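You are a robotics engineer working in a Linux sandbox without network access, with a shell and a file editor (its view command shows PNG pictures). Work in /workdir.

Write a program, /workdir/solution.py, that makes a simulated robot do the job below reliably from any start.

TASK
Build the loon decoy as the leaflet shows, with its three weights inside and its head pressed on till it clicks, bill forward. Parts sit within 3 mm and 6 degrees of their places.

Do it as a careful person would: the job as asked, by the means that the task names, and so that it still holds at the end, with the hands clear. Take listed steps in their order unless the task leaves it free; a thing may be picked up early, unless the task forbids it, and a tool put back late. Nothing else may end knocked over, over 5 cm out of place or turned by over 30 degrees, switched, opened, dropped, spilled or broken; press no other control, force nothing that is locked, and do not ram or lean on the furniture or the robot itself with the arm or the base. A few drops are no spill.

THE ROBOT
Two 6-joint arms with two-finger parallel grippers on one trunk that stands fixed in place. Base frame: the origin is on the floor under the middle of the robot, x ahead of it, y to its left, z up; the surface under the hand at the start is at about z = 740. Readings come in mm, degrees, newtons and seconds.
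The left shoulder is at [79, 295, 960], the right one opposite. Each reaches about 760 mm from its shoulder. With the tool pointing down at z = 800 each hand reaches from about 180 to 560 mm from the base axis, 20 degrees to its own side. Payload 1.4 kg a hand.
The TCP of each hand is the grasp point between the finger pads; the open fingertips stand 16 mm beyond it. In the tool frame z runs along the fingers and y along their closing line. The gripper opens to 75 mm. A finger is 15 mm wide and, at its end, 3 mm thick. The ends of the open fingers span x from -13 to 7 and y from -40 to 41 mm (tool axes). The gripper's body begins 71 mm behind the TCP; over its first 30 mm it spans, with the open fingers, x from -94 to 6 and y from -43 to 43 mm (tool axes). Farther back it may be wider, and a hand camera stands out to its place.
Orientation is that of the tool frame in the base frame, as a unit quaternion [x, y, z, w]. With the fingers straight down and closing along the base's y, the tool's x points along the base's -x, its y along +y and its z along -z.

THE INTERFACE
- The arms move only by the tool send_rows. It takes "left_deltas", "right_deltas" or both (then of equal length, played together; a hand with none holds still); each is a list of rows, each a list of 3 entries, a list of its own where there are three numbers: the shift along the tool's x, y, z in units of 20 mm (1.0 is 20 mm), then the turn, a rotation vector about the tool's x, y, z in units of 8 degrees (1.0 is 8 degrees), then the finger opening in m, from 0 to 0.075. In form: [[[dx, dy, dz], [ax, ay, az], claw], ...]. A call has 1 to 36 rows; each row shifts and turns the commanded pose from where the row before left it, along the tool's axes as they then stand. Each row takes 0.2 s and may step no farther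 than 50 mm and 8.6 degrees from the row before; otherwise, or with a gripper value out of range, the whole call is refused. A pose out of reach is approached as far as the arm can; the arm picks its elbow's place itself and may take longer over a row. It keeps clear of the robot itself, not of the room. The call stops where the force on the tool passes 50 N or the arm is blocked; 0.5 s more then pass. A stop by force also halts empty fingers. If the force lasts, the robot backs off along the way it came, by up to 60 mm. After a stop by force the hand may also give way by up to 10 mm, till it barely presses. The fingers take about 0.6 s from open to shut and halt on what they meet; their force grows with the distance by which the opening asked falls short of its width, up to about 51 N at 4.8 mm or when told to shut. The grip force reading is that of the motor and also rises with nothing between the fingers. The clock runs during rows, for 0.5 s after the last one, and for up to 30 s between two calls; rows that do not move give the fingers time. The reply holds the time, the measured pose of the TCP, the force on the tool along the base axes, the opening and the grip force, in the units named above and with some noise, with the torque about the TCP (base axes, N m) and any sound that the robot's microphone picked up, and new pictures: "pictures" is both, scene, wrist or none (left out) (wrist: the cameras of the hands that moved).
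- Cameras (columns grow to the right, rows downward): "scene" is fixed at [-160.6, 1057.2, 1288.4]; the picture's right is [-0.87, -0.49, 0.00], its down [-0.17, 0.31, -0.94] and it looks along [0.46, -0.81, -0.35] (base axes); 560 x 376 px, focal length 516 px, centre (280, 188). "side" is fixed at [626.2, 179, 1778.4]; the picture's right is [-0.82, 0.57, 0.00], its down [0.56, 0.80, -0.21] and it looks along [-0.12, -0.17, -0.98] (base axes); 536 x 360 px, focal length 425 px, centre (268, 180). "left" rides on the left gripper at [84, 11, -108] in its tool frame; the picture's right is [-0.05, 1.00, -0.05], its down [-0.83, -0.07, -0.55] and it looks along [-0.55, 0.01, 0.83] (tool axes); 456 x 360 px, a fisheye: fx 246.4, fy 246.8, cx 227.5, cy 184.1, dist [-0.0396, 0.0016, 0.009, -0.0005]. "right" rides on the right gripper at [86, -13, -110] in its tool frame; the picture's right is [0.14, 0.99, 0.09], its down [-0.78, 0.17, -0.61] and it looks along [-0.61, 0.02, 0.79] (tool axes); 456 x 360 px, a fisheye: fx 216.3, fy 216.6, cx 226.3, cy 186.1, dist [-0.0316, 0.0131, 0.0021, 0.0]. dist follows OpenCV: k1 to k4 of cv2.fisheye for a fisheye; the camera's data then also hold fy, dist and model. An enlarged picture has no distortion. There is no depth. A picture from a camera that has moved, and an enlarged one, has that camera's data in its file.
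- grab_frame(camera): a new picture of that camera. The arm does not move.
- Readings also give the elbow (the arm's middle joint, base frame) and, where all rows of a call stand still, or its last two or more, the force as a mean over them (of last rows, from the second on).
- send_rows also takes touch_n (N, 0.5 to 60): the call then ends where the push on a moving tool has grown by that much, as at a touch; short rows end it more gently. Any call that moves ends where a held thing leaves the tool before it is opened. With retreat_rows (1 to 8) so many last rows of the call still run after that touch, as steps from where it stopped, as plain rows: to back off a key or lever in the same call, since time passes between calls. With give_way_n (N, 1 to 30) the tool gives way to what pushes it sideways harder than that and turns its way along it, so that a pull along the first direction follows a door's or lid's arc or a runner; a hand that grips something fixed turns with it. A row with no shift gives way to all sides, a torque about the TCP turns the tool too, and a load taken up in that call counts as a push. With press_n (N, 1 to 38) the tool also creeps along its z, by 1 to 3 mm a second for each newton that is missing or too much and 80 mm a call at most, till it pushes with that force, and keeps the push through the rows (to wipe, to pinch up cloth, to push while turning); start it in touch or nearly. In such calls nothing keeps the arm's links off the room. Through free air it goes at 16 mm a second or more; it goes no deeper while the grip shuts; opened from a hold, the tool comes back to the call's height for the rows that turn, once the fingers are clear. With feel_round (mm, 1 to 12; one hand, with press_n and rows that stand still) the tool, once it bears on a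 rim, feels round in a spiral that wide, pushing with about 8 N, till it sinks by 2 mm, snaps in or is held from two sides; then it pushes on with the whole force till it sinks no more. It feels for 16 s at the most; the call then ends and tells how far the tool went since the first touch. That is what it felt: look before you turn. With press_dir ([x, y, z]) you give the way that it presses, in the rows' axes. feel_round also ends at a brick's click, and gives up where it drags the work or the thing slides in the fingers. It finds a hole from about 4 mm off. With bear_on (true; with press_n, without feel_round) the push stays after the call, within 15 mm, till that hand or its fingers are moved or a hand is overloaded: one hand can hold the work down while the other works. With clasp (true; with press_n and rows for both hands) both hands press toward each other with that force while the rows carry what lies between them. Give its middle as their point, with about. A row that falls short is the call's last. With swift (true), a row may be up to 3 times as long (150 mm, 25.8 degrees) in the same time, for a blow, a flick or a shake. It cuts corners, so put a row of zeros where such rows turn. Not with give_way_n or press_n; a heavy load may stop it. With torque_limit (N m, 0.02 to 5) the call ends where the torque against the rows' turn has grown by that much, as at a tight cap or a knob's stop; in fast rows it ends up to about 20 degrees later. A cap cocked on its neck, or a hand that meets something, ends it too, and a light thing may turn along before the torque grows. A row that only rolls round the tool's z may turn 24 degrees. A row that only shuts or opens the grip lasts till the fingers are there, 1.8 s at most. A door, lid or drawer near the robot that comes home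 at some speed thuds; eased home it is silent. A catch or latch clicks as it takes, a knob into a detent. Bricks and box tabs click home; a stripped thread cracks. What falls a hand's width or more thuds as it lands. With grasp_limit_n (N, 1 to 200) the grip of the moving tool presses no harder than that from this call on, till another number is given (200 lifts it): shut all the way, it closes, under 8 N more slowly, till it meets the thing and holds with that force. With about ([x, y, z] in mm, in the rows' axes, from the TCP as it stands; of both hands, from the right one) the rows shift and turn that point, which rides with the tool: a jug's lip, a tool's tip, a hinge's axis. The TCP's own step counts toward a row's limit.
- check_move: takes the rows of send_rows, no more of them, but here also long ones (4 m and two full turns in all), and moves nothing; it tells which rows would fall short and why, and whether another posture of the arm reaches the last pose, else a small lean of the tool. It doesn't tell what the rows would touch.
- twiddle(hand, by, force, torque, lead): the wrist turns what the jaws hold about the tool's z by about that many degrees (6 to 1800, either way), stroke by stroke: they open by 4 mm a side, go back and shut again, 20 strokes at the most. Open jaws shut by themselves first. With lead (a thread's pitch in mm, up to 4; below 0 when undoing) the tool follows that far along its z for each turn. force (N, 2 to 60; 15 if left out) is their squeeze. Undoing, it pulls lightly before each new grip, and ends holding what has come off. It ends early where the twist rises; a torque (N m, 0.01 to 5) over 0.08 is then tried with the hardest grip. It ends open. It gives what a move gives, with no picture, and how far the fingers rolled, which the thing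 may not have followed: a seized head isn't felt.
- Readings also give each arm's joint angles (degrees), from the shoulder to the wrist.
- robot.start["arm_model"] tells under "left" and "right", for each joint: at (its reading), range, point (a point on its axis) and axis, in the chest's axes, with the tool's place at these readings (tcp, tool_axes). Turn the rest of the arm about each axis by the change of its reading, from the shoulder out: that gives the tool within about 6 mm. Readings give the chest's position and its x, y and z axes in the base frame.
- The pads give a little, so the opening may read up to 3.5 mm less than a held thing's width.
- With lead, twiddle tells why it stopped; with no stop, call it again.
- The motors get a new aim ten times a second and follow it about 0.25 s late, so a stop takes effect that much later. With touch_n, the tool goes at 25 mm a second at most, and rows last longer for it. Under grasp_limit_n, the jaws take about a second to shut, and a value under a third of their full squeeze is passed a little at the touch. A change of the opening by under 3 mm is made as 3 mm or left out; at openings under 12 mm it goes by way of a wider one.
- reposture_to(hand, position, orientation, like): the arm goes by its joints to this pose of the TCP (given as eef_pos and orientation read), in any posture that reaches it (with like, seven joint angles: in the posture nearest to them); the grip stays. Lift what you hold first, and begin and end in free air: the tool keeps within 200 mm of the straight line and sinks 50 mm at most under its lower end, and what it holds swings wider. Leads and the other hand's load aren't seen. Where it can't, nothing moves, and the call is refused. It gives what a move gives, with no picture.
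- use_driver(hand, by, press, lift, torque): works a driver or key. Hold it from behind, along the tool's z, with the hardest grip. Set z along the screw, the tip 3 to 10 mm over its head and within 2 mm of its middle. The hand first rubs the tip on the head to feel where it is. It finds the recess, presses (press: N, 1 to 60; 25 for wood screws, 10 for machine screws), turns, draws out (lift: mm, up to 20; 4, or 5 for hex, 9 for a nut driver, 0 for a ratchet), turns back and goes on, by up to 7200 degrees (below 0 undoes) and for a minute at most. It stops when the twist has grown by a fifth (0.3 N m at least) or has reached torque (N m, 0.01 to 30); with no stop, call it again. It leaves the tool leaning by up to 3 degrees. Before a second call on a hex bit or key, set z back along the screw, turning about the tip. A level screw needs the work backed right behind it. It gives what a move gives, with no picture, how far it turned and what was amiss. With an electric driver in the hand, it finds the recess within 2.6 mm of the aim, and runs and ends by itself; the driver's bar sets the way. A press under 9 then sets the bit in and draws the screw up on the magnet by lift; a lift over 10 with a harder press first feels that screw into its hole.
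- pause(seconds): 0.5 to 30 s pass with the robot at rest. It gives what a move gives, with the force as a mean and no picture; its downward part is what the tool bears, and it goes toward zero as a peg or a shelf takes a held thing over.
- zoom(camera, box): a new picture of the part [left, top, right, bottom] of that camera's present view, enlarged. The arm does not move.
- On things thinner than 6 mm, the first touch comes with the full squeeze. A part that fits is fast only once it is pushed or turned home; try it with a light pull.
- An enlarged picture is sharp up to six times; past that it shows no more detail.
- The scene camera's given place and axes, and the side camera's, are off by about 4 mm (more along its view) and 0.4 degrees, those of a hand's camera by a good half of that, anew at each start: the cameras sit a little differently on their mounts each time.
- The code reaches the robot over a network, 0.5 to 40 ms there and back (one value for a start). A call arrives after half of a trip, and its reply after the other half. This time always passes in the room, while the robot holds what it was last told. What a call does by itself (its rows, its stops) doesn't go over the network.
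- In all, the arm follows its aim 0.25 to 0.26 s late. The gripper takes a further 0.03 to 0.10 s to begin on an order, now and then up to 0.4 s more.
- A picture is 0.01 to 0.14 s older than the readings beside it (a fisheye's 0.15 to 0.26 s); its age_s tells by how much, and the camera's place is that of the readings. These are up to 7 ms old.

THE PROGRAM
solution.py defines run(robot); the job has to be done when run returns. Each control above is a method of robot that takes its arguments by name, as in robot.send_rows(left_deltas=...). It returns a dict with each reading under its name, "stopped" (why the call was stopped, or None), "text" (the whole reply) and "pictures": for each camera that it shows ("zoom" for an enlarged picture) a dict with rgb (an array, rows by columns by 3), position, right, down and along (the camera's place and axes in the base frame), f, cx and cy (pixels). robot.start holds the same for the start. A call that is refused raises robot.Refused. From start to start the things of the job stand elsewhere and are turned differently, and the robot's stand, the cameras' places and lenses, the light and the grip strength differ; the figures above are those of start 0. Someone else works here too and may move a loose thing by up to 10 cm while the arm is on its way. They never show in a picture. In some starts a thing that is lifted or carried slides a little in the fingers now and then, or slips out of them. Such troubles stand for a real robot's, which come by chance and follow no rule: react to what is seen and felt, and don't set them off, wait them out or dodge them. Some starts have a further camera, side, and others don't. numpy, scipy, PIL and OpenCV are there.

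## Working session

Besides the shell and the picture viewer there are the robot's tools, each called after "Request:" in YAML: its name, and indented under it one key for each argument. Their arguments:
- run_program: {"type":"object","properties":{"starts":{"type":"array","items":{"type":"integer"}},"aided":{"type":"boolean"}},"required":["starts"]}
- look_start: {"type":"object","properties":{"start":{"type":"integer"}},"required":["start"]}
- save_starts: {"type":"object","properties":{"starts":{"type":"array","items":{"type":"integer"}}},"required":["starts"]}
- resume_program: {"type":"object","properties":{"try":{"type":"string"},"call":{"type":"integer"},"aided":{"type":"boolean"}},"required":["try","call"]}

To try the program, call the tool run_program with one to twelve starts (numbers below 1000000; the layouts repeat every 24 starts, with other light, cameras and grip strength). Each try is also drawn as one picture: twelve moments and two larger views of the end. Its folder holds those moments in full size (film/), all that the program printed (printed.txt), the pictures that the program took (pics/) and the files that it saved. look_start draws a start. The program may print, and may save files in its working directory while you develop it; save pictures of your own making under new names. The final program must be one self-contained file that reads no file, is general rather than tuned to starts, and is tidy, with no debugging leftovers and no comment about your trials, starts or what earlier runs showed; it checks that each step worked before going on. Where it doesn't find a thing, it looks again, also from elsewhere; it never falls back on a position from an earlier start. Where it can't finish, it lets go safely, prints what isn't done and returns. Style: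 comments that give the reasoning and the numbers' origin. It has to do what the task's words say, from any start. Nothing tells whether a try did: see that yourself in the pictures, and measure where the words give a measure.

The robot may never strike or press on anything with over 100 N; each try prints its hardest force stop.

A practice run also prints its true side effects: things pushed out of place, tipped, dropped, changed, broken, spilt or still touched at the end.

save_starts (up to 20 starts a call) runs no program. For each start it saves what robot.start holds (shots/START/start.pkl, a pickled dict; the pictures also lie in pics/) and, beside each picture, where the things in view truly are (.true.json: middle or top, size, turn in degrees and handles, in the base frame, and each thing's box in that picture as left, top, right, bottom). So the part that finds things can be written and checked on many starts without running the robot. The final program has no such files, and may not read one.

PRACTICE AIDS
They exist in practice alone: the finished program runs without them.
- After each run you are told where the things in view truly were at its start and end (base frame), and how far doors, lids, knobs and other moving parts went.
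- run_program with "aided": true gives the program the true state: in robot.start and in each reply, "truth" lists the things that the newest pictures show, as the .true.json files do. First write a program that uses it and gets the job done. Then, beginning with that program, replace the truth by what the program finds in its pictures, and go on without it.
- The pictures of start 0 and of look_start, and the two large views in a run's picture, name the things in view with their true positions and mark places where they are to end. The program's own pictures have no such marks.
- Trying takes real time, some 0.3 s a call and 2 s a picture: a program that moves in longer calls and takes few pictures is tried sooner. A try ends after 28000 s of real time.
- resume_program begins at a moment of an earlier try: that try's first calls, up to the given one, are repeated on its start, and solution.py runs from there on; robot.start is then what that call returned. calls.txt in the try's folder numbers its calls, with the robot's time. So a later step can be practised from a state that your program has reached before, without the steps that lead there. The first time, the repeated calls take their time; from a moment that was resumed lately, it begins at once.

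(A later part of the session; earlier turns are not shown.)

Request:
run_program:
  starts: [10]
  aided: true

```text
start 10: the program ran to its end; ended at 1 s after 27 calls; force stops 0; side effects: none; picture: runs/004_start10/film.png
truly, at the start (base frame, mm): decoy hull middle [387.0, -146.0, 772.0], turned -26.0 degrees; decoy wing middle [523.0, 145.0, 746.0], turned -72.0 degrees; decoy wing middle [377.0, 152.0, 746.0], turned -120.0 degrees; ballast weight middle [400.0, -352.0, 747.0], turned -7.0 degrees; ballast weight middle [235.0, -241.0, 747.0], turned -173.0 degrees; ballast weight middle [561.0, -155.0, 747.0], turned 91.0 degrees; decoy back middle [604.0, 74.0, 756.0], turned -94.0 degrees; decoy tail middle [445.0, -310.0, 745.0], turned -106.0 degrees; striped collar middle [498.0, -392.0, 741.0], turned 169.0 degrees; decoy head middle [307.0, -526.0, 746.0], turned -140.0 degrees; reel rung middle [408.0, 303.0, 764.0], turned -109.0 degrees; reel rung middle [490.0, 340.0, 764.0], turned -80.0 degrees
truly, at the end (base frame, mm): decoy hull middle [387.0, -146.0, 772.0], turned -26.0 degrees; decoy wing middle [523.0, 145.0, 746.0], turned -72.0 degrees; decoy wing middle [377.0, 152.0, 746.0], turned -120.0 degrees; ballast weight middle [400.0, -352.0, 747.0], turned -7.0 degrees; ballast weight middle [235.0, -241.0, 747.0], turned -173.0 degrees; ballast weight middle [561.0, -155.0, 747.0], turned 91.0 degrees; decoy back middle [604.0, 74.0, 756.0], turned -94.0 degrees; decoy tail middle [445.0, -310.0, 745.0], turned -106.0 degrees; striped collar middle [498.0, -392.0, 741.0], turned 169.0 degrees; decoy head middle [307.0, -526.0, 746.0], turned -140.0 degrees; reel rung middle [408.0, 303.0, 764.0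], turned -109.0 degrees; reel rung middle [490.0, 340.0, 764.0], turned -80.0 degrees
'position': array([ 191.8,  668.1, 1251.4]), 'right': array([-0.9655, -0.2604,  0.    ]), 'down': array([-0.1326,  0.4914, -0.8608]), 'along': array([ 0.2242, -0.8311, -0.5089]), 'f': 1993.5, 'cx': 860.0, 'cy': 0.0, 'age_s': 0.034, 'rgb': (376, 560, 3)}
decoy back side 5.81 times; it has an f, cx and cy of its own {'position': array([ 161.3,  119.7, 1770.4]), 'right': array([-0.8103, -0.5861,  0.    ]), 'down': array([-0.5515,  0.7625, -0.3383]), 'along': array([ 0.1983, -0.2741, -0.941 ]), 'f': 2408.7, 'cx': 1028.6, 'cy': 34.8, 'age_s': 0.048, 'rgb': (360, 536, 3)}
decoy tail scene 7.52 times; it has an f, cx and cy of its own {'position': array([ 191.8,  668.1, 1251.4]), 'right': array([-0.9655, -0.2604,  0.    ]), 'down': array([-0.1326,  0.4914, -0.8608]), 'along': array([ 0.2242, -0.8311, -0.5089]), 'f': 3747.7, 'cx': 249.9, 'cy': 451.2, 'age_s': 0.051, 'rgb': (376, 560, 3)}
decoy tail side 7.20 times; it has an f, cx and cy of its own {'position': array([ 161.3,  119.7, 1770.4]), 'right': array([-0.8103, -0.5861,  0.    ]), 'down': array([-0.5515,  0.7625, -0.3383]), 'along': array([ 0.1983, -0.2741, -0.941 ]), 'f': 2986.8, 'cx': 217.6, 'cy': 540.0, 'age_s': 0.031, 'rgb': (360, 536, 3)}
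striped collar scene 7.52 times; it has an f, cx and cy of its own {'position': array([ 191.8,  668.1, 1251.4]), 'right': array([-0.9655, -0.2604,  0.    ]), 'down': array([-0.1326,  0.4914, -0.8608]), 'along': array([ 0.2242, -0.8311, -0.5089]), 'f': 3747.7, 'cx': 347.7, 'cy': 571.5, 'age_s': 0.024, 'rgb': (376, 560, 3)}
striped collar side 7.20 times; it has an f, cx and cy of its own {'position': array([ 161.3,  119.7, 1770.4]), 'right': array([-0.8103, -0.5861,  0.    ]), 'down': array([-0.5515,  0.7625, -0.3383]), 'along': array([ 0.1983, -0.2741, -0.941 ]), 'f': 2986.8, 'cx': 203.2, 'cy': 763.2, 'age_s': 0.048, 'rgb': (360, 536, 3)}
decoy head scene 7.37 times; it has an f, cx and cy of its own {'position': array([ 191.8,  668.1, 1251.4]), 'right': array([-0.9655, -0.2604,  0.    ]), 'down': array([-0.1326,  0.4914, -0.8608]), 'along': array([ 0.2242, -0.8311, -0.5089]), 'f': 3674.2, 'cx': -291.4, 'cy': 670.9, 'age_s': 0.031, 'rgb': (376, 560, 3)}
decoy head side 7.20 times; it has an f, cx and cy of its own {'position': array([ 161.3,  119.7, 1770.4]), 'right': array([-0.8103, -0.5861,  0.    ]), 'down': array([-0.5515,  0.7625, -0.3383]), 'along': array([ 0.1983, -0.2741, -0.941 ]), 'f': 2986.8, 'cx': -394.4, 'cy': 763.2, 'age_s': 0.055, 'rgb': (360, 536, 3)}
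```

```bash
cd /workdir; ls runs/004_start10 runs/004_start10/pics | head -90; head -c 1500 runs/004_start10/printed.txt; cat > tools/mont.py <<'E'
import sys,cv2,numpy as np,os
def mont(files,out,cols=3,size=None,label=True):
    ims=[]
    for f in files:
        im=cv2.imread(f) if isinstance(f,str) else f
        if size is None: size=(im.shape[1],im.shape[0])
        s=min(size[0]/im.shape[1],size[1]/im.shape[0])
        im2=cv2.resize(im,(int(im.shape[1]*s),int(im.shape[0]*s)),interpolation=cv2.INTER_CUBIC if s>1 else cv2.INTER_AREA)
        c=np.zeros((size[1],size[0],3),np.uint8); c[:im2.shape[0],:im2.shape[1]]=im2
        if label and isinstance(f,str): cv2.putText(c,os.path.basename(f)[:-4],(3,14),0,0.45,(0,255,255),1)
        ims.append(c)
    while len(ims)%cols: ims.append(np.zeros_like(ims[0]))
    cv2.imwrite(out,np.vstack([np.hstack(ims[i:i+cols]) for i in range(0,len(ims),cols)]))
if __name__=='__main__':
    out=sys.argv[1]; cols=int(sys.argv[2]); size=None; fs=sys.argv[3:]
    if 'x' in fs[0] and not os.path.exists(fs[0]): size=tuple(map(int,fs[0].split('x'))); fs=fs[1:]
    mont(fs,out,cols,size)
E
python3 tools/mont.py v/a.png 3 $(ls runs/004_start10/pics/*zoom*.png | head -7)
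python3 tools/mont.py v/b.png 4 448x300 $(ls runs/004_start10/pics/*zoom*.png | tail -20)
```

```text
runs/004_start10:
calls.txt
film
film.png
pics
printed.txt
solution.py

runs/004_start10/pics:
000_left.json
000_left.png
000_right.json
000_right.png
000_scene.json
000_scene.png
000_side.json
000_side.png
001_zoom.json
001_zoom.png
002_zoom.json
002_zoom.png
003_zoom.json
003_zoom.png
004_zoom.json
004_zoom.png
005_zoom.json
005_zoom.png
006_zoom.json
006_zoom.png
007_zoom.json
007_zoom.png
008_zoom.json
008_zoom.png
009_zoom.json
009_zoom.png
010_zoom.json
010_zoom.png
011_zoom.json
011_zoom.png
012_zoom.json
012_zoom.png
013_zoom.json
013_zoom.png
014_zoom.json
014_zoom.png
015_zoom.json
015_zoom.png
016_zoom.json
016_zoom.png
017_zoom.json
017_zoom.png
018_zoom.json
018_zoom.png
019_zoom.json
019_zoom.png
020_zoom.json
020_zoom.png
021_zoom.json
021_zoom.png
022_zoom.json
022_zoom.png
023_zoom.json
023_zoom.png
024_zoom.json
024_zoom.png
025_zoom.json
025_zoom.png
026_zoom.json
026_zoom.png
027_zoom.json
027_zoom.png
['Refused', 'start']
[{'name': 'decoy hull', 'centre': [387.0, -146.0, 772.0], 'size': [269.0, 114.0, 77.0], 'yaw': -26.0, 'tilt': 0, 'foot_top_z': [733.0, 811.0]}, {'name': 'decoy wing', 'centre': [523.0, 145.0, 746.0], 'size': [163.0, 33.0, 24.0], 'yaw': -72.0, 'tilt': 0, 'foot_top_z': [733.0, 758.0]}, {'name': 'decoy wing', 'centre': [377.0, 152.0, 746.0], 'size': [163.0, 33.0, 24.0], 'yaw': -120.0, 'tilt': 0, 'foot_top_z': [733.0, 758.0]}, {'name': 'ballast weight', 'centre': [400.0, -352.0, 747.0], 'size': [22.0, 22.0, 27.0], 'yaw': -7.0, 'tilt': 0, 'foot_top_z': [733.0, 760.0]}, {'name': 'ballast weight', 'centre': [235.0, -241.0, 747.0], 'size': [22.0, 22.0, 27.0], 'yaw': -173.0, 'tilt': 0, 'foot_top_z': [733.0, 760.0]}, {'name': 'ballast weight',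 'centre': [561.0, -155.0, 747.0], 'size': [22.0, 22.0, 27.0], 'yaw': 91.0, 'tilt': 0, 'foot_top_z': [733.0, 760.0]}, {'name': 'decoy back', 'centre': [604.0, 74.0, 756.0], 'size': [137.0, 41.0, 45.0], 'yaw': -94.0, 'tilt': 0, 'foot_top_z': [733.0, 778.0]}, {'name': 'decoy tail', 'centre': [445.0, -310.0, 745.0], 'size': [79.0, 39.0, 24.0], 'yaw': -106.0, 'tilt': 0, 'foot_top_z': [733.0, 757.0]}, {'name': 'striped collar', 'centre': [498.0, -392.0, 741.0], 'size': [45.0, 45.0, 16.0], 'yaw': 169.0, 'tilt': 0, 'foot_top_z': [733.0, 749.0]}, {'name': 'decoy head', 'centre': [307.0, -526.0, 746.0], 'size': [111.0, 39.0, 69.0], 'yaw': -140.0, 'tilt': 88, 'foot_top_z': [714.0, 779.0]}, {'name': 'reel rung', 'centre': [408.0, 303.0, 
```

View /workdir/v/a.png

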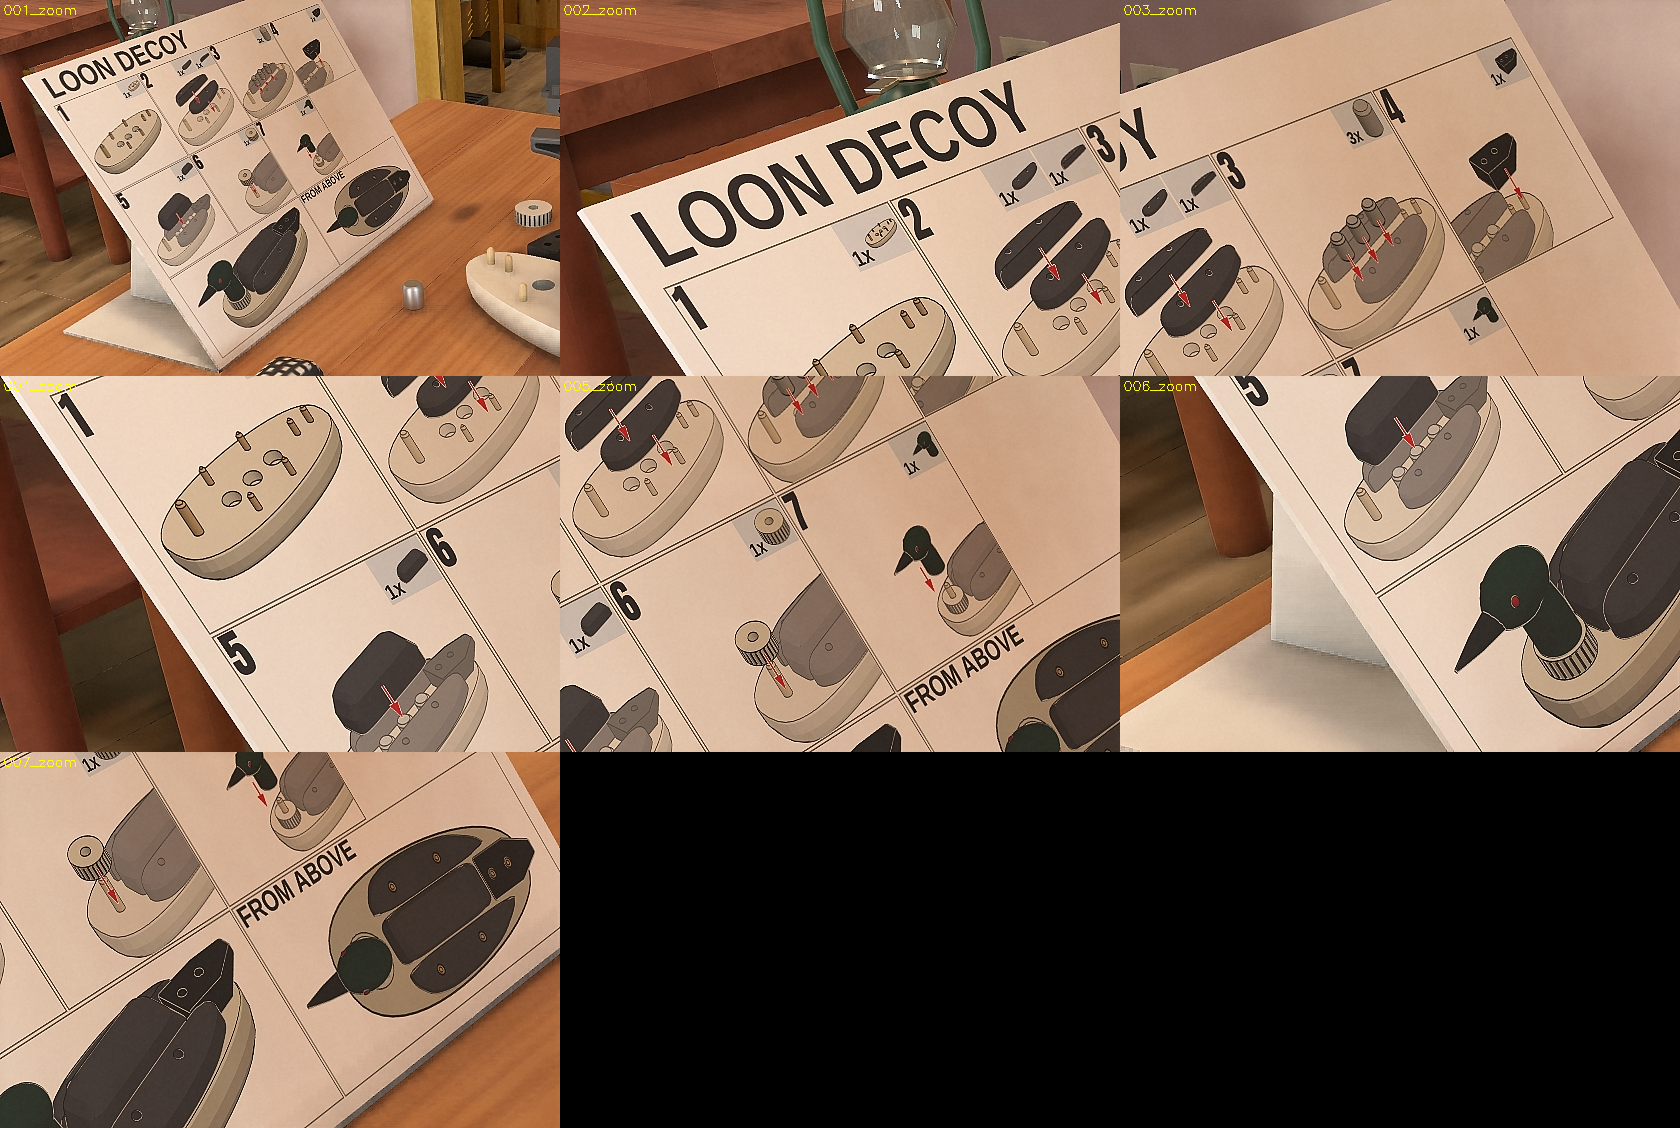

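View /workdir/v/b.png

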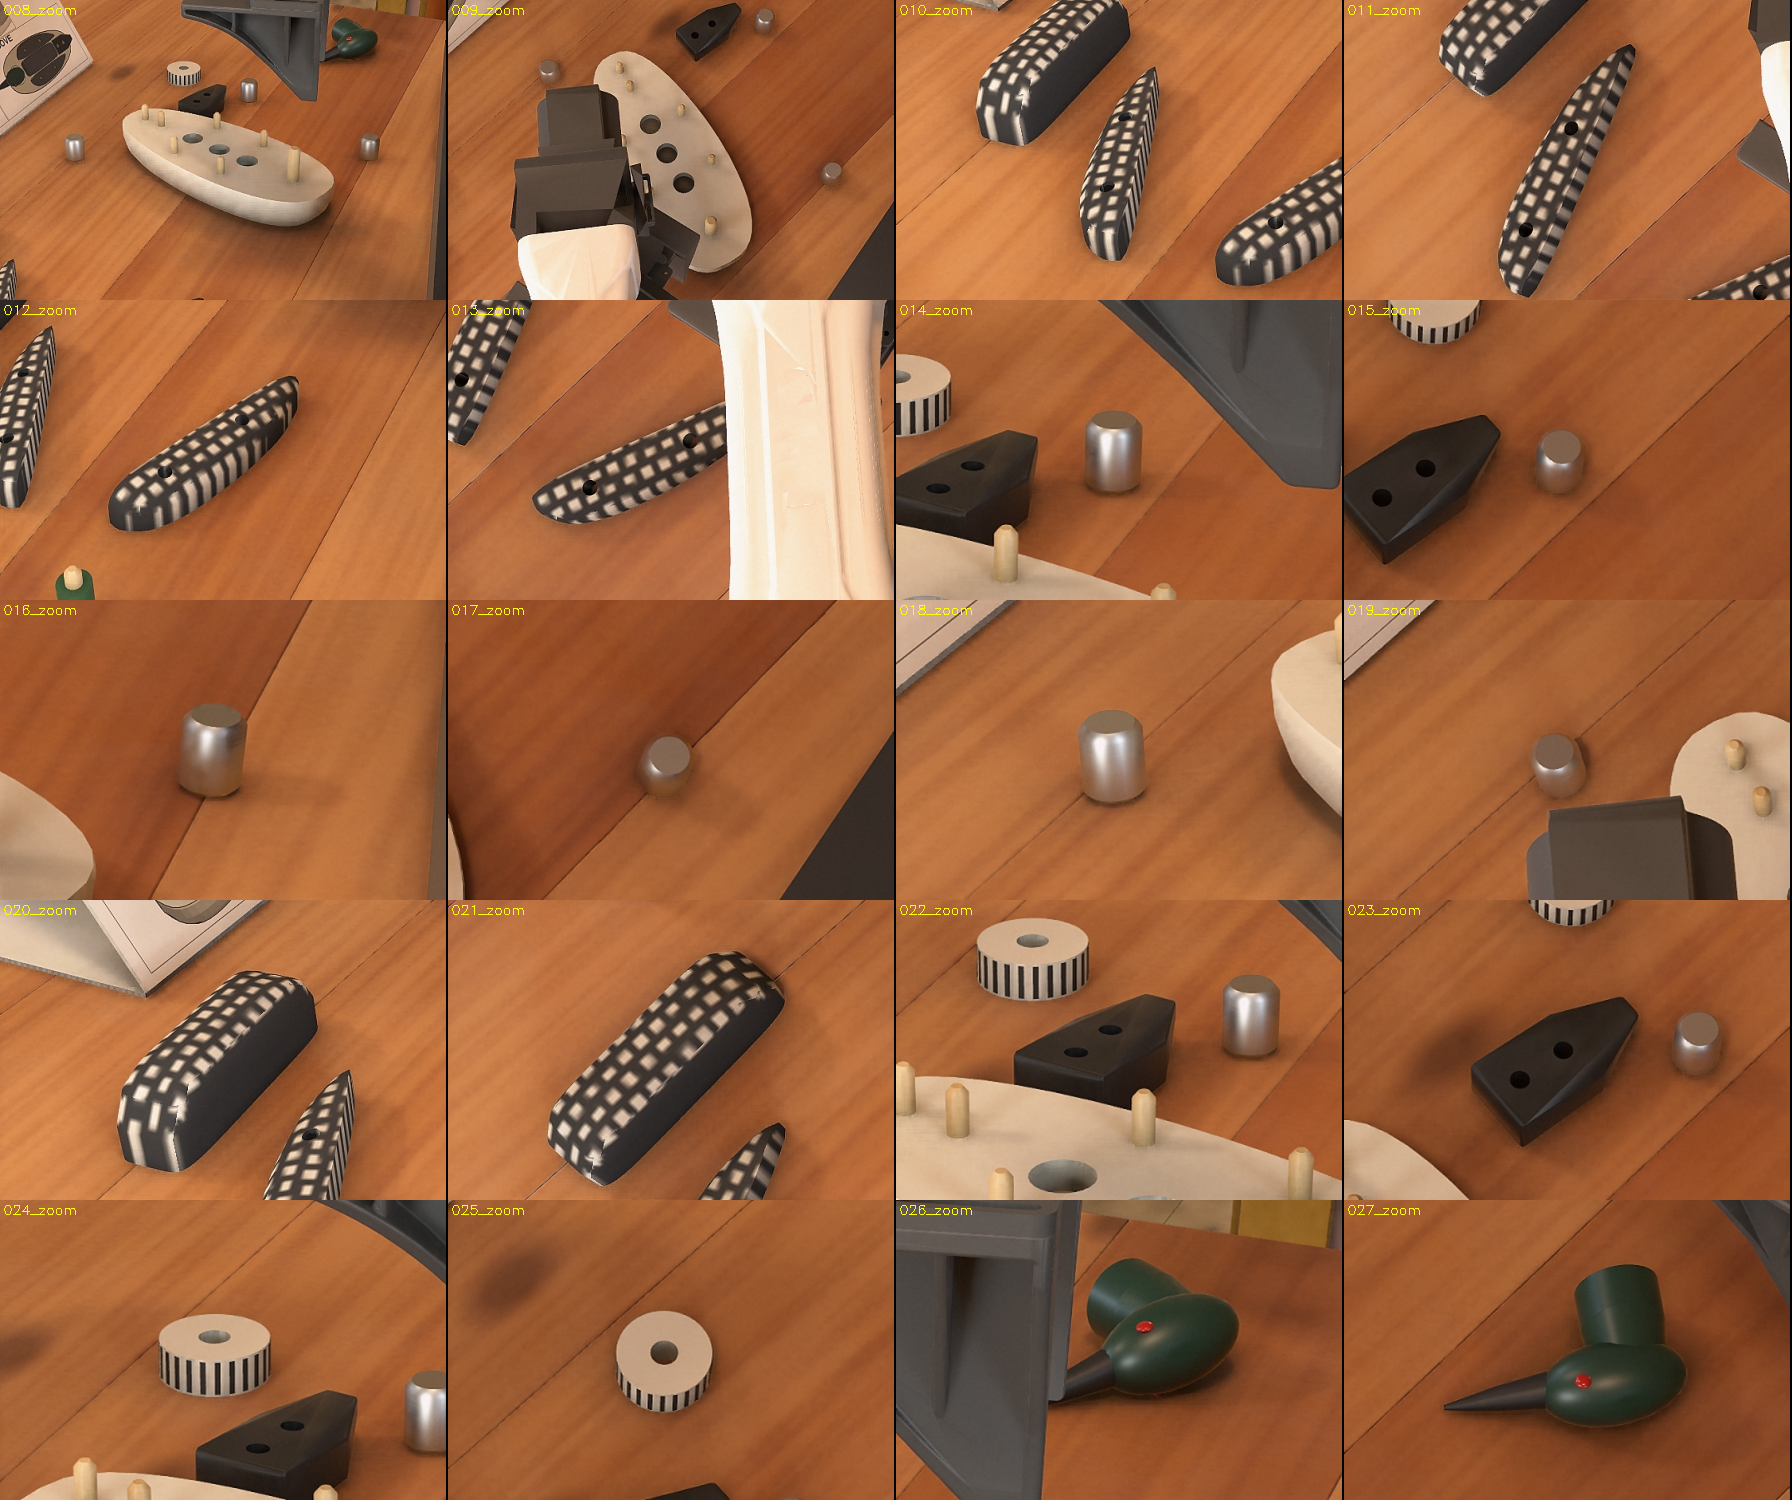

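View /workdir/runs/004_start10/film.png

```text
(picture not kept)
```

Request:
save_starts:
  starts: [24,25,26,27,48,49,72,100,101,102,1000,1001,1002,5003,20004,123456,500005,777777,999998,314159]

```text
shots/24: start.pkl, pics/000_scene.true.json, pics/000_right.true.json, pics/000_left.true.json, pics/000_side.true.json
shots/25: start.pkl, pics/000_scene.true.json, pics/000_right.true.json, pics/000_left.true.json, pics/000_side.true.json
shots/26: start.pkl, pics/000_scene.true.json, pics/000_right.true.json, pics/000_left.true.json, pics/000_side.true.json
shots/27: start.pkl, pics/000_scene.true.json, pics/000_right.true.json, pics/000_left.true.json, pics/000_side.true.json
shots/48: start.pkl, pics/000_scene.true.json, pics/000_right.true.json, pics/000_left.true.json, pics/000_side.true.json
shots/49: start.pkl, pics/000_scene.true.json, pics/000_right.true.json, pics/000_left.true.json, pics/000_side.true.json
shots/72: start.pkl, pics/000_scene.true.json, pics/000_right.true.json, pics/000_left.true.json, pics/000_side.true.json
shots/100: start.pkl, pics/000_scene.true.json, pics/000_right.true.json, pics/000_left.true.json, pics/000_side.true.json
shots/101: start.pkl, pics/000_scene.true.json, pics/000_right.true.json, pics/000_left.true.json, pics/000_side.true.json
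shots/102: start.pkl, pics/000_scene.true.json, pics/000_right.true.json, pics/000_left.true.json, pics/000_side.true.json
shots/1000: start.pkl, pics/000_scene.true.json, pics/000_right.true.json, pics/000_left.true.json, pics/000_side.true.json
shots/1001: start.pkl, pics/000_scene.true.json, pics/000_right.true.json, pics/000_left.true.json, pics/000_side.true.json
shots/1002: start.pkl, pics/000_scene.true.json, pics/000_right.true.json, pics/000_left.true.json, pics/000_side.true.json
shots/5003: start.pkl, pics/000_scene.true.json, pics/000_right.true.json, pics/000_left.true.json, pics/000_side.true.json
shots/20004: start.pkl, pics/000_scene.true.json, pics/000_right.true.json, pics/000_left.true.json, pics/000_side.true.json
shots/123456: start.pkl, pics/000_scene.true.json, pics/000_right.true.json, pics/000_left.true.json, pics/000_side.true.json
shots/500005: start.pkl, pics/000_scene.true.json, pics/000_right.true.json, pics/000_left.true.json, pics/000_side.true.json
shots/777777: start.pkl, pics/000_scene.true.json, pics/000_right.true.json, pics/000_left.true.json, pics/000_side.true.json
shots/999998: start.pkl, pics/000_scene.true.json, pics/000_right.true.json, pics/000_left.true.json, pics/000_side.true.json
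shots/314159: start.pkl, pics/000_scene.true.json, pics/000_right.true.json, pics/000_left.true.json, pics/000_side.true.json
```

```bash
cd /workdir; cat > tools/summ2.py <<'E'
import json,glob,pickle,numpy as np,os
for s in sorted(map(int,os.listdir('shots'))):
    if s<24 and s>3: continue
    th={}
    for f in sorted(glob.glob(f'shots/{s}/pics/*.true.json')):
        for t in json.load(open(f))['things']:
            th[t['name']]=t
    st=pickle.load(open(f'shots/{s}/start.pkl','rb'))
    P=st['pictures']
    print(s,s%24,[(k,P[k]['f'],P[k]['rgb'].shape[:2]) for k in P],P['scene']['position'],P.get('side',{}).get('position'),th['decoy hull']['centre'],th['decoy hull']['size'],th['decoy hull']['yaw'],[th.get('decoy head',{}).get(k) for k in ('centre','yaw','tilt')])
E
python3 tools/summ2.py
```

```text
0 0 [('scene', 516.5, (376, 560)), ('right', 216.3, (360, 456)), ('left', 246.4, (360, 456)), ('side', 425.1, (360, 536))] [-160.6 1057.2 1288.4] [ 626.2  179.  1778.4] [494.0, 25.0, 779.0] [269.0, 114.0, 77.0] -78.0 [[650.0, -184.0, 754.0], -126.0, 88]
1 1 [('scene', 516.5, (376, 560)), ('right', 232.5, (360, 456)), ('left', 224.9, (360, 456)), ('side', 494.5, (360, 536))] [ -145.1 -1140.   1315.5] [  75.   241.5 2124.9] [369.0, -114.0, 783.0] [269.0, 114.0, 77.0] -141.0 [[506.0, -440.0, 758.0], 0.0, 88]
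2 2 [('scene', 516.5, (376, 560)), ('right', 214.0, (360, 456)), ('left', 230.2, (360, 456)), ('side', 494.5, (360, 536))] [  28.4 -933.3 1069.1] [ 105.7 -525.3 2087.1] [506.0, -66.0, 770.0] [269.0, 114.0, 77.0] -71.0 [[580.0, -402.0, 745.0], 149.0, 88]
3 3 [('scene', 516.5, (376, 560)), ('right', 244.0, (360, 456)), ('left', 216.1, (360, 456)), ('side', 368.6, (360, 536))] [ -72.5 -740.7 1100.7] [ 612.5  204.3 1788.3] [507.0, -28.0, 775.0] [269.0, 114.0, 77.0] -76.0 [[521.0, -294.0, 749.0], 45.0, 88]
24 0 [('scene', 516.5, (376, 560)), ('right', 228.0, (360, 456)), ('left', 237.1, (360, 456)), ('side', 468.8, (360, 536))] [  53.9 1138.8 1341.2] [ 248.9  159.3 1780.1] [494.0, 25.0, 779.0] [269.0, 114.0, 77.0] -78.0 [[650.0, -184.0, 754.0], -126.0, 88]
25 1 [('scene', 516.5, (376, 560)), ('right', 220.6, (360, 456)), ('left', 234.9, (360, 456)), ('side', 406.8, (360, 536))] [ -225.4 -1070.2  1375. ] [ 237.3 -142.5 1837.3] [370.0, -114.0, 783.0] [269.0, 114.0, 77.0] -140.0 [[506.0, -439.0, 758.0], 0.0, 88]
26 2 [('scene', 516.5, (376, 560)), ('right', 230.4, (360, 456)), ('left', 220.8, (360, 456)), ('side', 431.1, (360, 536))] [ 275.7 -950.1 1222.1] [ 128.8  -86.6 1882.7] [506.0, -66.0, 770.0] [269.0, 114.0, 77.0] -71.0 [[580.0, -402.0, 745.0], 149.0, 88]
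27 3 [('scene', 516.5, (376, 560)), ('right', 229.1, (360, 456)), ('left', 231.2, (360, 456)), ('side', 359.6, (360, 536))] [ 156.9  847.9 1161.2] [ 643.3 -165.8 1785.1] [507.0, -28.0, 775.0] [269.0, 114.0, 77.0] -76.0 [[521.0, -294.0, 749.0], 44.0, 88]
48 0 [('scene', 516.5, (376, 560)), ('right', 226.9, (360, 456)), ('left', 212.1, (360, 456)), ('side', 465.8, (360, 536))] [  99.  1085.1 1279. ] [ 238.8   64.4 1774.1] [494.0, 25.0, 779.0] [269.0, 114.0, 77.0] -78.0 [[650.0, -184.0, 754.0], -126.0, 88]
49 1 [('scene', 491.1, (376, 560)), ('right', 234.0, (360, 456)), ('left', 227.3, (360, 456)), ('side', 447.9, (360, 536))] [ 221.7  664.2 1287.9] [ 2.8740e+02 -8.0000e-01  1.7956e+03] [369.0, -114.0, 783.0] [269.0, 114.0, 77.0] -141.0 [[506.0, -439.0, 758.0], 0.0, 88]
72 0 [('scene', 516.5, (376, 560)), ('right', 228.6, (360, 456)), ('left', 234.9, (360, 456)), ('side', 397.5, (360, 536))] [  85.2  832.4 1102.5] [ 623.6   55.2 1789.1] [494.0, 25.0, 779.0] [269.0, 114.0, 77.0] -78.0 [[650.0, -183.0, 754.0], -126.0, 88]
100 4 [('scene', 489.4, (376, 560)), ('right', 233.0, (360, 456)), ('left', 226.6, (360, 456)), ('side', 494.5, (360, 536))] [  89.7  660.6 1191.2] [  77.3 -430.3 2019.8] [514.0, -112.0, 776.0] [269.0, 114.0, 77.0] -78.0 [[343.0, -289.0, 751.0], 28.0, 88]
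101 5 [('scene', 516.5, (376, 560)), ('right', 239.2, (360, 456)), ('left', 236.1, (360, 456)), ('side', 494.5, (360, 536))] [ -364.6 -1078.3  1323. ] [ 304.2  266.2 1831.8] [502.0, -134.0, 772.0] [269.0, 114.0, 77.0] -117.0 [[513.0, -432.0, 746.0], 169.0, 88]
102 6 [('scene', 516.5, (376, 560)), ('right', 215.8, (360, 456)), ('left', 221.1, (360, 456)), ('side', 494.5, (360, 536))] [ 258.8  861.7 1059.4] [ 173.2  391.2 2116.7] [474.0, -246.0, 772.0] [269.0, 114.0, 77.0] -120.0 [[260.0, -397.0, 747.0], -32.0, 88]
1000 16 [('scene', 468.2, (376, 560)), ('right', 231.6, (360, 456)), ('left', 235.0, (360, 456)), ('side', 395.6, (360, 536))] [ 238.4 -986.5 1127.6] [ 179.7  190.3 1851.1] [328.0, -24.0, 775.0] [269.0, 114.0, 77.0] -47.0 [[497.0, -452.0, 750.0], 101.0, 88]
1001 17 [('scene', 516.5, (376, 560)), ('right', 241.3, (360, 456)), ('left', 211.5, (360, 456)), ('side', 475.9, (360, 536))] [ 588.   890.1 1203.8] [ 223.9 -100.9 1853.2] [422.0, -27.0, 779.0] [269.0, 114.0, 77.0] -158.0 [[467.0, -385.0, 754.0], 72.0, 88]
1002 18 [('scene', 516.5, (376, 560)), ('right', 228.0, (360, 456)), ('left', 234.1, (360, 456)), ('side', 385.1, (360, 536))] [   14.7 -1214.3  1144.5] [ 288.1 -300.  1770.4] [440.0, -49.0, 769.0] [269.0, 114.0, 77.0] -168.0 [[525.0, -376.0, 744.0], 129.0, 88]
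5003 11 [('scene', 436.8, (376, 560)), ('right', 233.9, (360, 456)), ('left', 237.7, (360, 456)), ('side', 455.0, (360, 536))] [  82.2  816.  1114.8] [ 204.  -250.1 1811. ] [422.0, 93.0, 785.0] [269.0, 114.0, 77.0] -160.0 [[539.0, -328.0, 759.0], -3.0, 88]
20004 12 [('scene', 482.1, (376, 560)), ('right', 218.4, (360, 456)), ('left', 226.2, (360, 456)), ('side', 494.5, (360, 536))] [  38.9 -934.2 1167.8] [   5.7 -178.2 2100.9] [550.0, -207.0, 785.0] [269.0, 114.0, 77.0] -110.0 [[618.0, -490.0, 759.0], 105.0, 88]
123456 0 [('scene', 470.1, (376, 560)), ('right', 239.4, (360, 456)), ('left', 227.8, (360, 456)), ('side', 494.5, (360, 536))] [ 318.6  816.  1074.3] [ 329.8 -281.4 1761.6] [494.0, 25.0, 779.0] [269.0, 114.0, 77.0] -78.0 [[650.0, -184.0, 754.0], -126.0, 88]
314159 23 [('scene', 505.2, (376, 560)), ('right', 217.7, (360, 456)), ('left', 225.4, (360, 456)), ('side', 400.6, (360, 536))] [ 225.2 -918.1 1227.6] [ 294.4   89.9 1866.9] [378.0, -51.0, 786.0] [269.0, 114.0, 77.0] -92.0 [[669.0, -346.0, 761.0], 134.0, 88]
500005 13 [('scene', 516.5, (376, 560)), ('right', 237.0, (360, 456)), ('left', 230.7, (360, 456)), ('side', 388.8, (360, 536))] [  66.   850.1 1110.5] [ 186.6  189.  1802.9] [441.0, 41.0, 772.0] [269.0, 114.0, 77.0] -156.0 [[530.0, -308.0, 746.0], 141.0, 88]
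777777 9 [('scene', 516.5, (376, 560)), ('right', 224.4, (360, 456)), ('left', 211.7, (360, 456)), ('side', 386.0, (360, 536))] [ -336.  -1544.3  1464.9] [ 132.4 -338.6 1843.4] [479.0, -218.0, 783.0] [269.0, 114.0, 77.0] -170.0 [[245.0, -456.0, 758.0], -95.0, 88]
999998 14 [('scene', 516.5, (376, 560)), ('right', 233.5, (360, 456)), ('left', 211.3, (360, 456)), ('side', 377.1, (360, 536))] [  35.   845.  1167.2] [ 321.2 -248.5 1827.5] [408.0, 56.0, 783.0] [269.0, 114.0, 77.0] 9.0 [[650.0, -86.0, 757.0], 62.0, 88]
```

```bash
cd /workdir; mkdir -p src exp; cat > exp/base0.py <<'E'
import numpy as np, cv2, pickle
from scipy.spatial.transform import Rotation as Rot
def rot(v): return Rot.from_rotvec(v).as_matrix()
def rv(R): return Rot.from_matrix(R).as_rotvec()
def pose(R,p):
    T=np.eye(4); T[:3,:3]=R; T[:3,3]=p; return T
def Rz(d): return rot([0,0,np.radians(d)])
def Ry(d): return rot([0,np.radians(d),0])
def Rx(d): return rot([np.radians(d),0,0])
DOWN=np.diag([-1.,1,-1])
np.set_printoptions(precision=2,suppress=True,linewidth=200)
def proj(p,X):
    d=np.asarray(X,float)-p['position']
    c=np.array([d@p['right'],d@p['down'],d@p['along']])
    if 'dist' in p:
        r=np.hypot(c[0],c[1]); th=np.arctan2(r,c[2]); k=p['dist']
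        td=th*(1+k[0]*th**2+k[1]*th**4+k[2]*th**6+k[3]*th**8)
        return np.array([p['cx']+p['f']*td*c[0]/r,p['cy']+p['fy']*td*c[1]/r])
    return np.array([p['cx']+p['f']*c[0]/c[2],p['cy']+p['f']*c[1]/c[2]])
class Arm:
    def __init__(s,robot,name):
        s.robot=robot; s.name=name; s.read(robot.start); s.cmd=s.T.copy(); s.open=75
    def read(s,r):
        s.r=r
        s.T=pose(Rot.from_quat(r[s.name+'_orientation']).as_matrix(),r[s.name+'_eef_pos'])
        s.q=np.array(r[s.name+'_joint angles']); s.F=np.array(r[s.name+'_wrist_force']); s.w=r[s.name+'_grip_width']
    def go(s,T,step=25,turn=6,hold=0,**kw):
        A=s.cmd; w=rv(A[:3,:3].T@T[:3,:3]); d=T[:3,3]-A[:3,3]
        n=max(1,int(np.ceil(max(np.linalg.norm(d)/step,np.degrees(np.linalg.norm(w))/turn))))
        rows=[]
        for i in range(n):
            R=A[:3,:3]@rot(w*i/n)
            rows.append([list(map(float,R.T@d/n/20)),list(map(float,np.degrees(w)/n/8)),s.open/1000])
        rows+=[[[0,0,0],[0,0,0],s.open/1000]]*hold
        for i in range(0,len(rows),36):
            r=s.robot.send_rows(**{s.name+'_deltas':rows[i:i+36]},**kw)
            s.read(r)
            if r['stopped']: print('STOP',r['stopped']); break
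        s.cmd=T.copy()
        print(s.name,'t',r['time_s'],'cmd',T[:3,3],'err',s.T[:3,3]-T[:3,3],np.degrees(rv(s.T[:3,:3]@T[:3,:3].T)),'F',s.F,'q',s.q,'w',s.w)
        return r
E
cat exp/base0.py > solution.py; cat >> solution.py <<'E'
def run(robot):
    s=robot.start; R=Arm(robot,'right'); L=Arm(robot,'left')
    tr=s['truth']; hull=[t for t in tr if 'hull' in t['name']][0]
    c=np.array(hull['centre']); z0=hull['foot_top_z'][0]
    log=[]
    r=R.go(R.cmd); print(r['text']); print(r.keys())
    R.go(R.cmd); R.go(R.cmd)
    L.go(pose(Rz(30)@DOWN,[280,420,1000]))
    def snap(tag):
        a=robot.grab_frame(camera='right'); b=robot.zoom(camera='right',box=[88,10,368,231])
        log.append(dict(tag=tag,T=R.T,cmd=R.cmd,q=R.q,full=a['pictures']['right'],zoom=b['pictures']['zoom']))
        return a,b
    T=pose(Rz(20)@DOWN,[c[0]+40,c[1]+10,z0+130])
    R.go(T); R.go(T); R.go(T,hold=5)
    a,b=snap('a'); print(a['text'],a.keys(),b['text'],{k:v for k,v in b['pictures']['zoom'].items() if k!='rgb'})
    for ax in range(3):
        for d in [1,1,1,1,1,1,-1,-1,-1,-1,-1,-1,-2,-2,4]:
            T=T.copy(); T[ax,3]+=d; R.go(T)
    for yaw,tx,ty in [(-40,0,0),(0,0,0),(60,0,0),(110,0,0),(20,15,0),(20,-15,0),(20,0,-25),(20,0,10),(20,0,0)]:
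        Rm=Rz(yaw)@Rx(tx)@Ry(ty)@DOWN
        T=pose(Rm,np.array([c[0],c[1],z0+40])+Rm@np.array([-20,0,-100]))
        R.go(T,hold=2); snap((yaw,tx,ty))
    R.go(pose(Rz(-30)@DOWN,[280,-420,1000]))
    fixed=[]
    for cam in ['scene','side']:
        p=s['pictures'][cam]
        u=proj(p,c); d=np.linalg.norm(c-p['position']); h=140*p['f']/d
        fixed.append(robot.zoom(camera=cam,box=[int(u[0]-h),int(u[1]-h*.8),int(u[0]+h),int(u[1]+h*.8)])['pictures']['zoom'])
    print(robot.check_move(right_deltas=[[[-30,0,0],[0,0,0],0.05]]))
    pickle.dump(dict(log=log,fixed=fixed,truth=tr),open('log.pkl','wb'))
E
```

```text
(no output)
```

Request:
run_program:
  starts: [21]
  aided: true

```text
start 21: the program ran to its end; ended at 68 s after 85 calls; force stops 0; side effects: none; picture: runs/006_start21/film.png
truly, at the start (base frame, mm): decoy hull middle [476.0, -83.0, 773.0], turned -98.0 degrees; decoy wing middle [557.0, 138.0, 747.0], turned -91.0 degrees; decoy wing middle [466.0, 194.0, 747.0], turned -124.0 degrees; ballast weight middle [354.0, -246.0, 748.0], turned 84.0 degrees; ballast weight middle [360.0, -75.0, 748.0], turned 80.0 degrees; ballast weight middle [234.0, -222.0, 748.0], turned 87.0 degrees; decoy back middle [388.0, 142.0, 757.0], turned 87.0 degrees; decoy tail middle [652.0, 53.0, 746.0], turned -118.0 degrees; striped collar middle [478.0, -326.0, 742.0], turned -134.0 degrees; decoy head middle [432.0, -471.0, 747.0], turned -69.0 degrees; reel rung middle [459.0, 338.0, 765.0], turned -128.0 degrees; reel rung middle [552.0, 336.0, 765.0], turned -54.0 degrees; reel rung middle [488.0, 412.0, 765.0], turned -51.0 degrees
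truly, at the end (base frame, mm): decoy hull middle [476.0, -83.0, 773.0], turned -98.0 degrees; decoy wing middle [557.0, 138.0, 747.0], turned -91.0 degrees; decoy wing middle [466.0, 194.0, 747.0], turned -124.0 degrees; ballast weight middle [354.0, -246.0, 748.0], turned 84.0 degrees; ballast weight middle [360.0, -75.0, 748.0], turned 80.0 degrees; ballast weight middle [234.0, -222.0, 748.0], turned 87.0 degrees; decoy back middle [388.0, 142.0, 757.0], turned 87.0 degrees; decoy tail middle [652.0, 53.0, 746.0], turned -118.0 degrees; striped collar middle [478.0, -326.0, 742.0], turned -134.0 degrees; decoy head middle [432.0, -471.0, 747.0], turned -69.0 degrees; reel rung middle [459.0, 338.0, 765.0], turned -128.0 degrees; reel rung middle [488.0, 412.0, 765.0], turned -51.0 degrees; reel rung middle [552.0, 336.0, 765.0], turned -54.0 degrees; reel rung middle [604.0, 442.0, 765.0], turned -129.0 degrees; reel wall plate middle [556.0, 576.0, 797.0], turned -91.0 degrees
and would fall short: row 1 (row 1: joint 4 at its end (1 is at the shoulder); short by 387.0 mm and 0.0 degrees; no clear posture reaches the last pose from here)', 'right hand would fall short': 'row 1 (row 1: joint 4 at its end (1 is at the shoulder); short by 387.0 mm and 0.0 degrees; no clear posture reaches the last pose from here)', 'truth': [{'name': 'decoy hull', 'centre': [476.0, -83.0, 773.0], 'size': [269.0, 114.0, 77.0], 'yaw': -98.0, 'tilt': 0, 'foot_top_z': [734.0, 812.0]}, {'name': 'decoy wing', 'centre': [557.0, 138.0, 747.0], 'size': [163.0, 33.0, 24.0], 'yaw': -91.0, 'tilt': 0, 'foot_top_z': [734.0, 759.0]}, {'name': 'decoy wing', 'centre': [466.0, 194.0, 747.0], 'size': [163.0, 33.0, 24.0], 'yaw': -124.0, 'tilt': 0, 'foot_top_z': [734.0, 759.0]}, {'name': 'ballast weight',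 'centre': [354.0, -246.0, 748.0], 'size': [22.0, 22.0, 27.0], 'yaw': 84.0, 'tilt': 0, 'foot_top_z': [734.0, 761.0]}, {'name': 'ballast weight', 'centre': [360.0, -75.0, 748.0], 'size': [22.0, 22.0, 27.0], 'yaw': 80.0, 'tilt': 0, 'foot_top_z': [734.0, 761.0]}, {'name': 'ballast weight', 'centre': [234.0, -222.0, 748.0], 'size': [22.0, 22.0, 27.0], 'yaw': 87.0, 'tilt': 0, 'foot_top_z': [734.0, 761.0]}, {'name': 'decoy back', 'centre': [388.0, 142.0, 757.0], 'size': [137.0, 41.0, 45.0], 'yaw': 87.0, 'tilt': 0, 'foot_top_z': [734.0, 779.0]}, {'name': 'decoy tail', 'centre': [652.0, 53.0, 746.0], 'size': [79.0, 39.0, 24.0], 'yaw': -118.0, 'tilt': 0, 'foot_top_z': [734.0, 758.0]}, {'name': 'striped collar', 'centre': [478.0, -326.0, 742.0], 'size': [45.0, 45.0, 16.0], 'yaw': -134.0, 'tilt': 0, 'foot_top_z': [734.0, 750.0]}, {'name': 'decoy head', 'centre': [432.0, -471.0, 747.0], 'size': [111.0, 39.0, 69.0], 'yaw': -69.0, 'tilt': 88, 'foot_top_z': [715.0, 780.0]}, {'name': 'reel rung', 'centre': [459.0, 338.0, 765.0], 'size': [19.0, 19.0, 60.0], 'yaw': -128.0, 'tilt': 0, 'foot_top_z': [734.0, 795.0]}, {'name': 'reel rung', 'centre': [488.0, 412.0, 765.0], 'size': [19.0, 19.0, 60.0], 'yaw': -51.0, 'tilt': 0, 'foot_top_z': [734.0, 795.0]}, {'name': 'reel rung', 'centre': [552.0, 336.0, 765.0], 'size': [19.0, 19.0, 60.0], 'yaw': -54.0, 'tilt': 0, 'foot_top_z': [734.0, 795.0]}, {'name': 'reel rung', 'centre': [604.0, 442.0, 765.0], 'size': [19.0, 19.0, 60.0], 'yaw': -129.0, 'tilt': 0, 'foot_top_z': [734.0, 795.0]}, {'name': 'reel wall plate', 'centre': [556.0, 576.0, 797.0], 'size': [170.0, 120.0, 126.0], 'yaw': -91.0, 'tilt': 0, 'foot_top_z': [734.0, 860.0]}], 'pictures': {}}
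```

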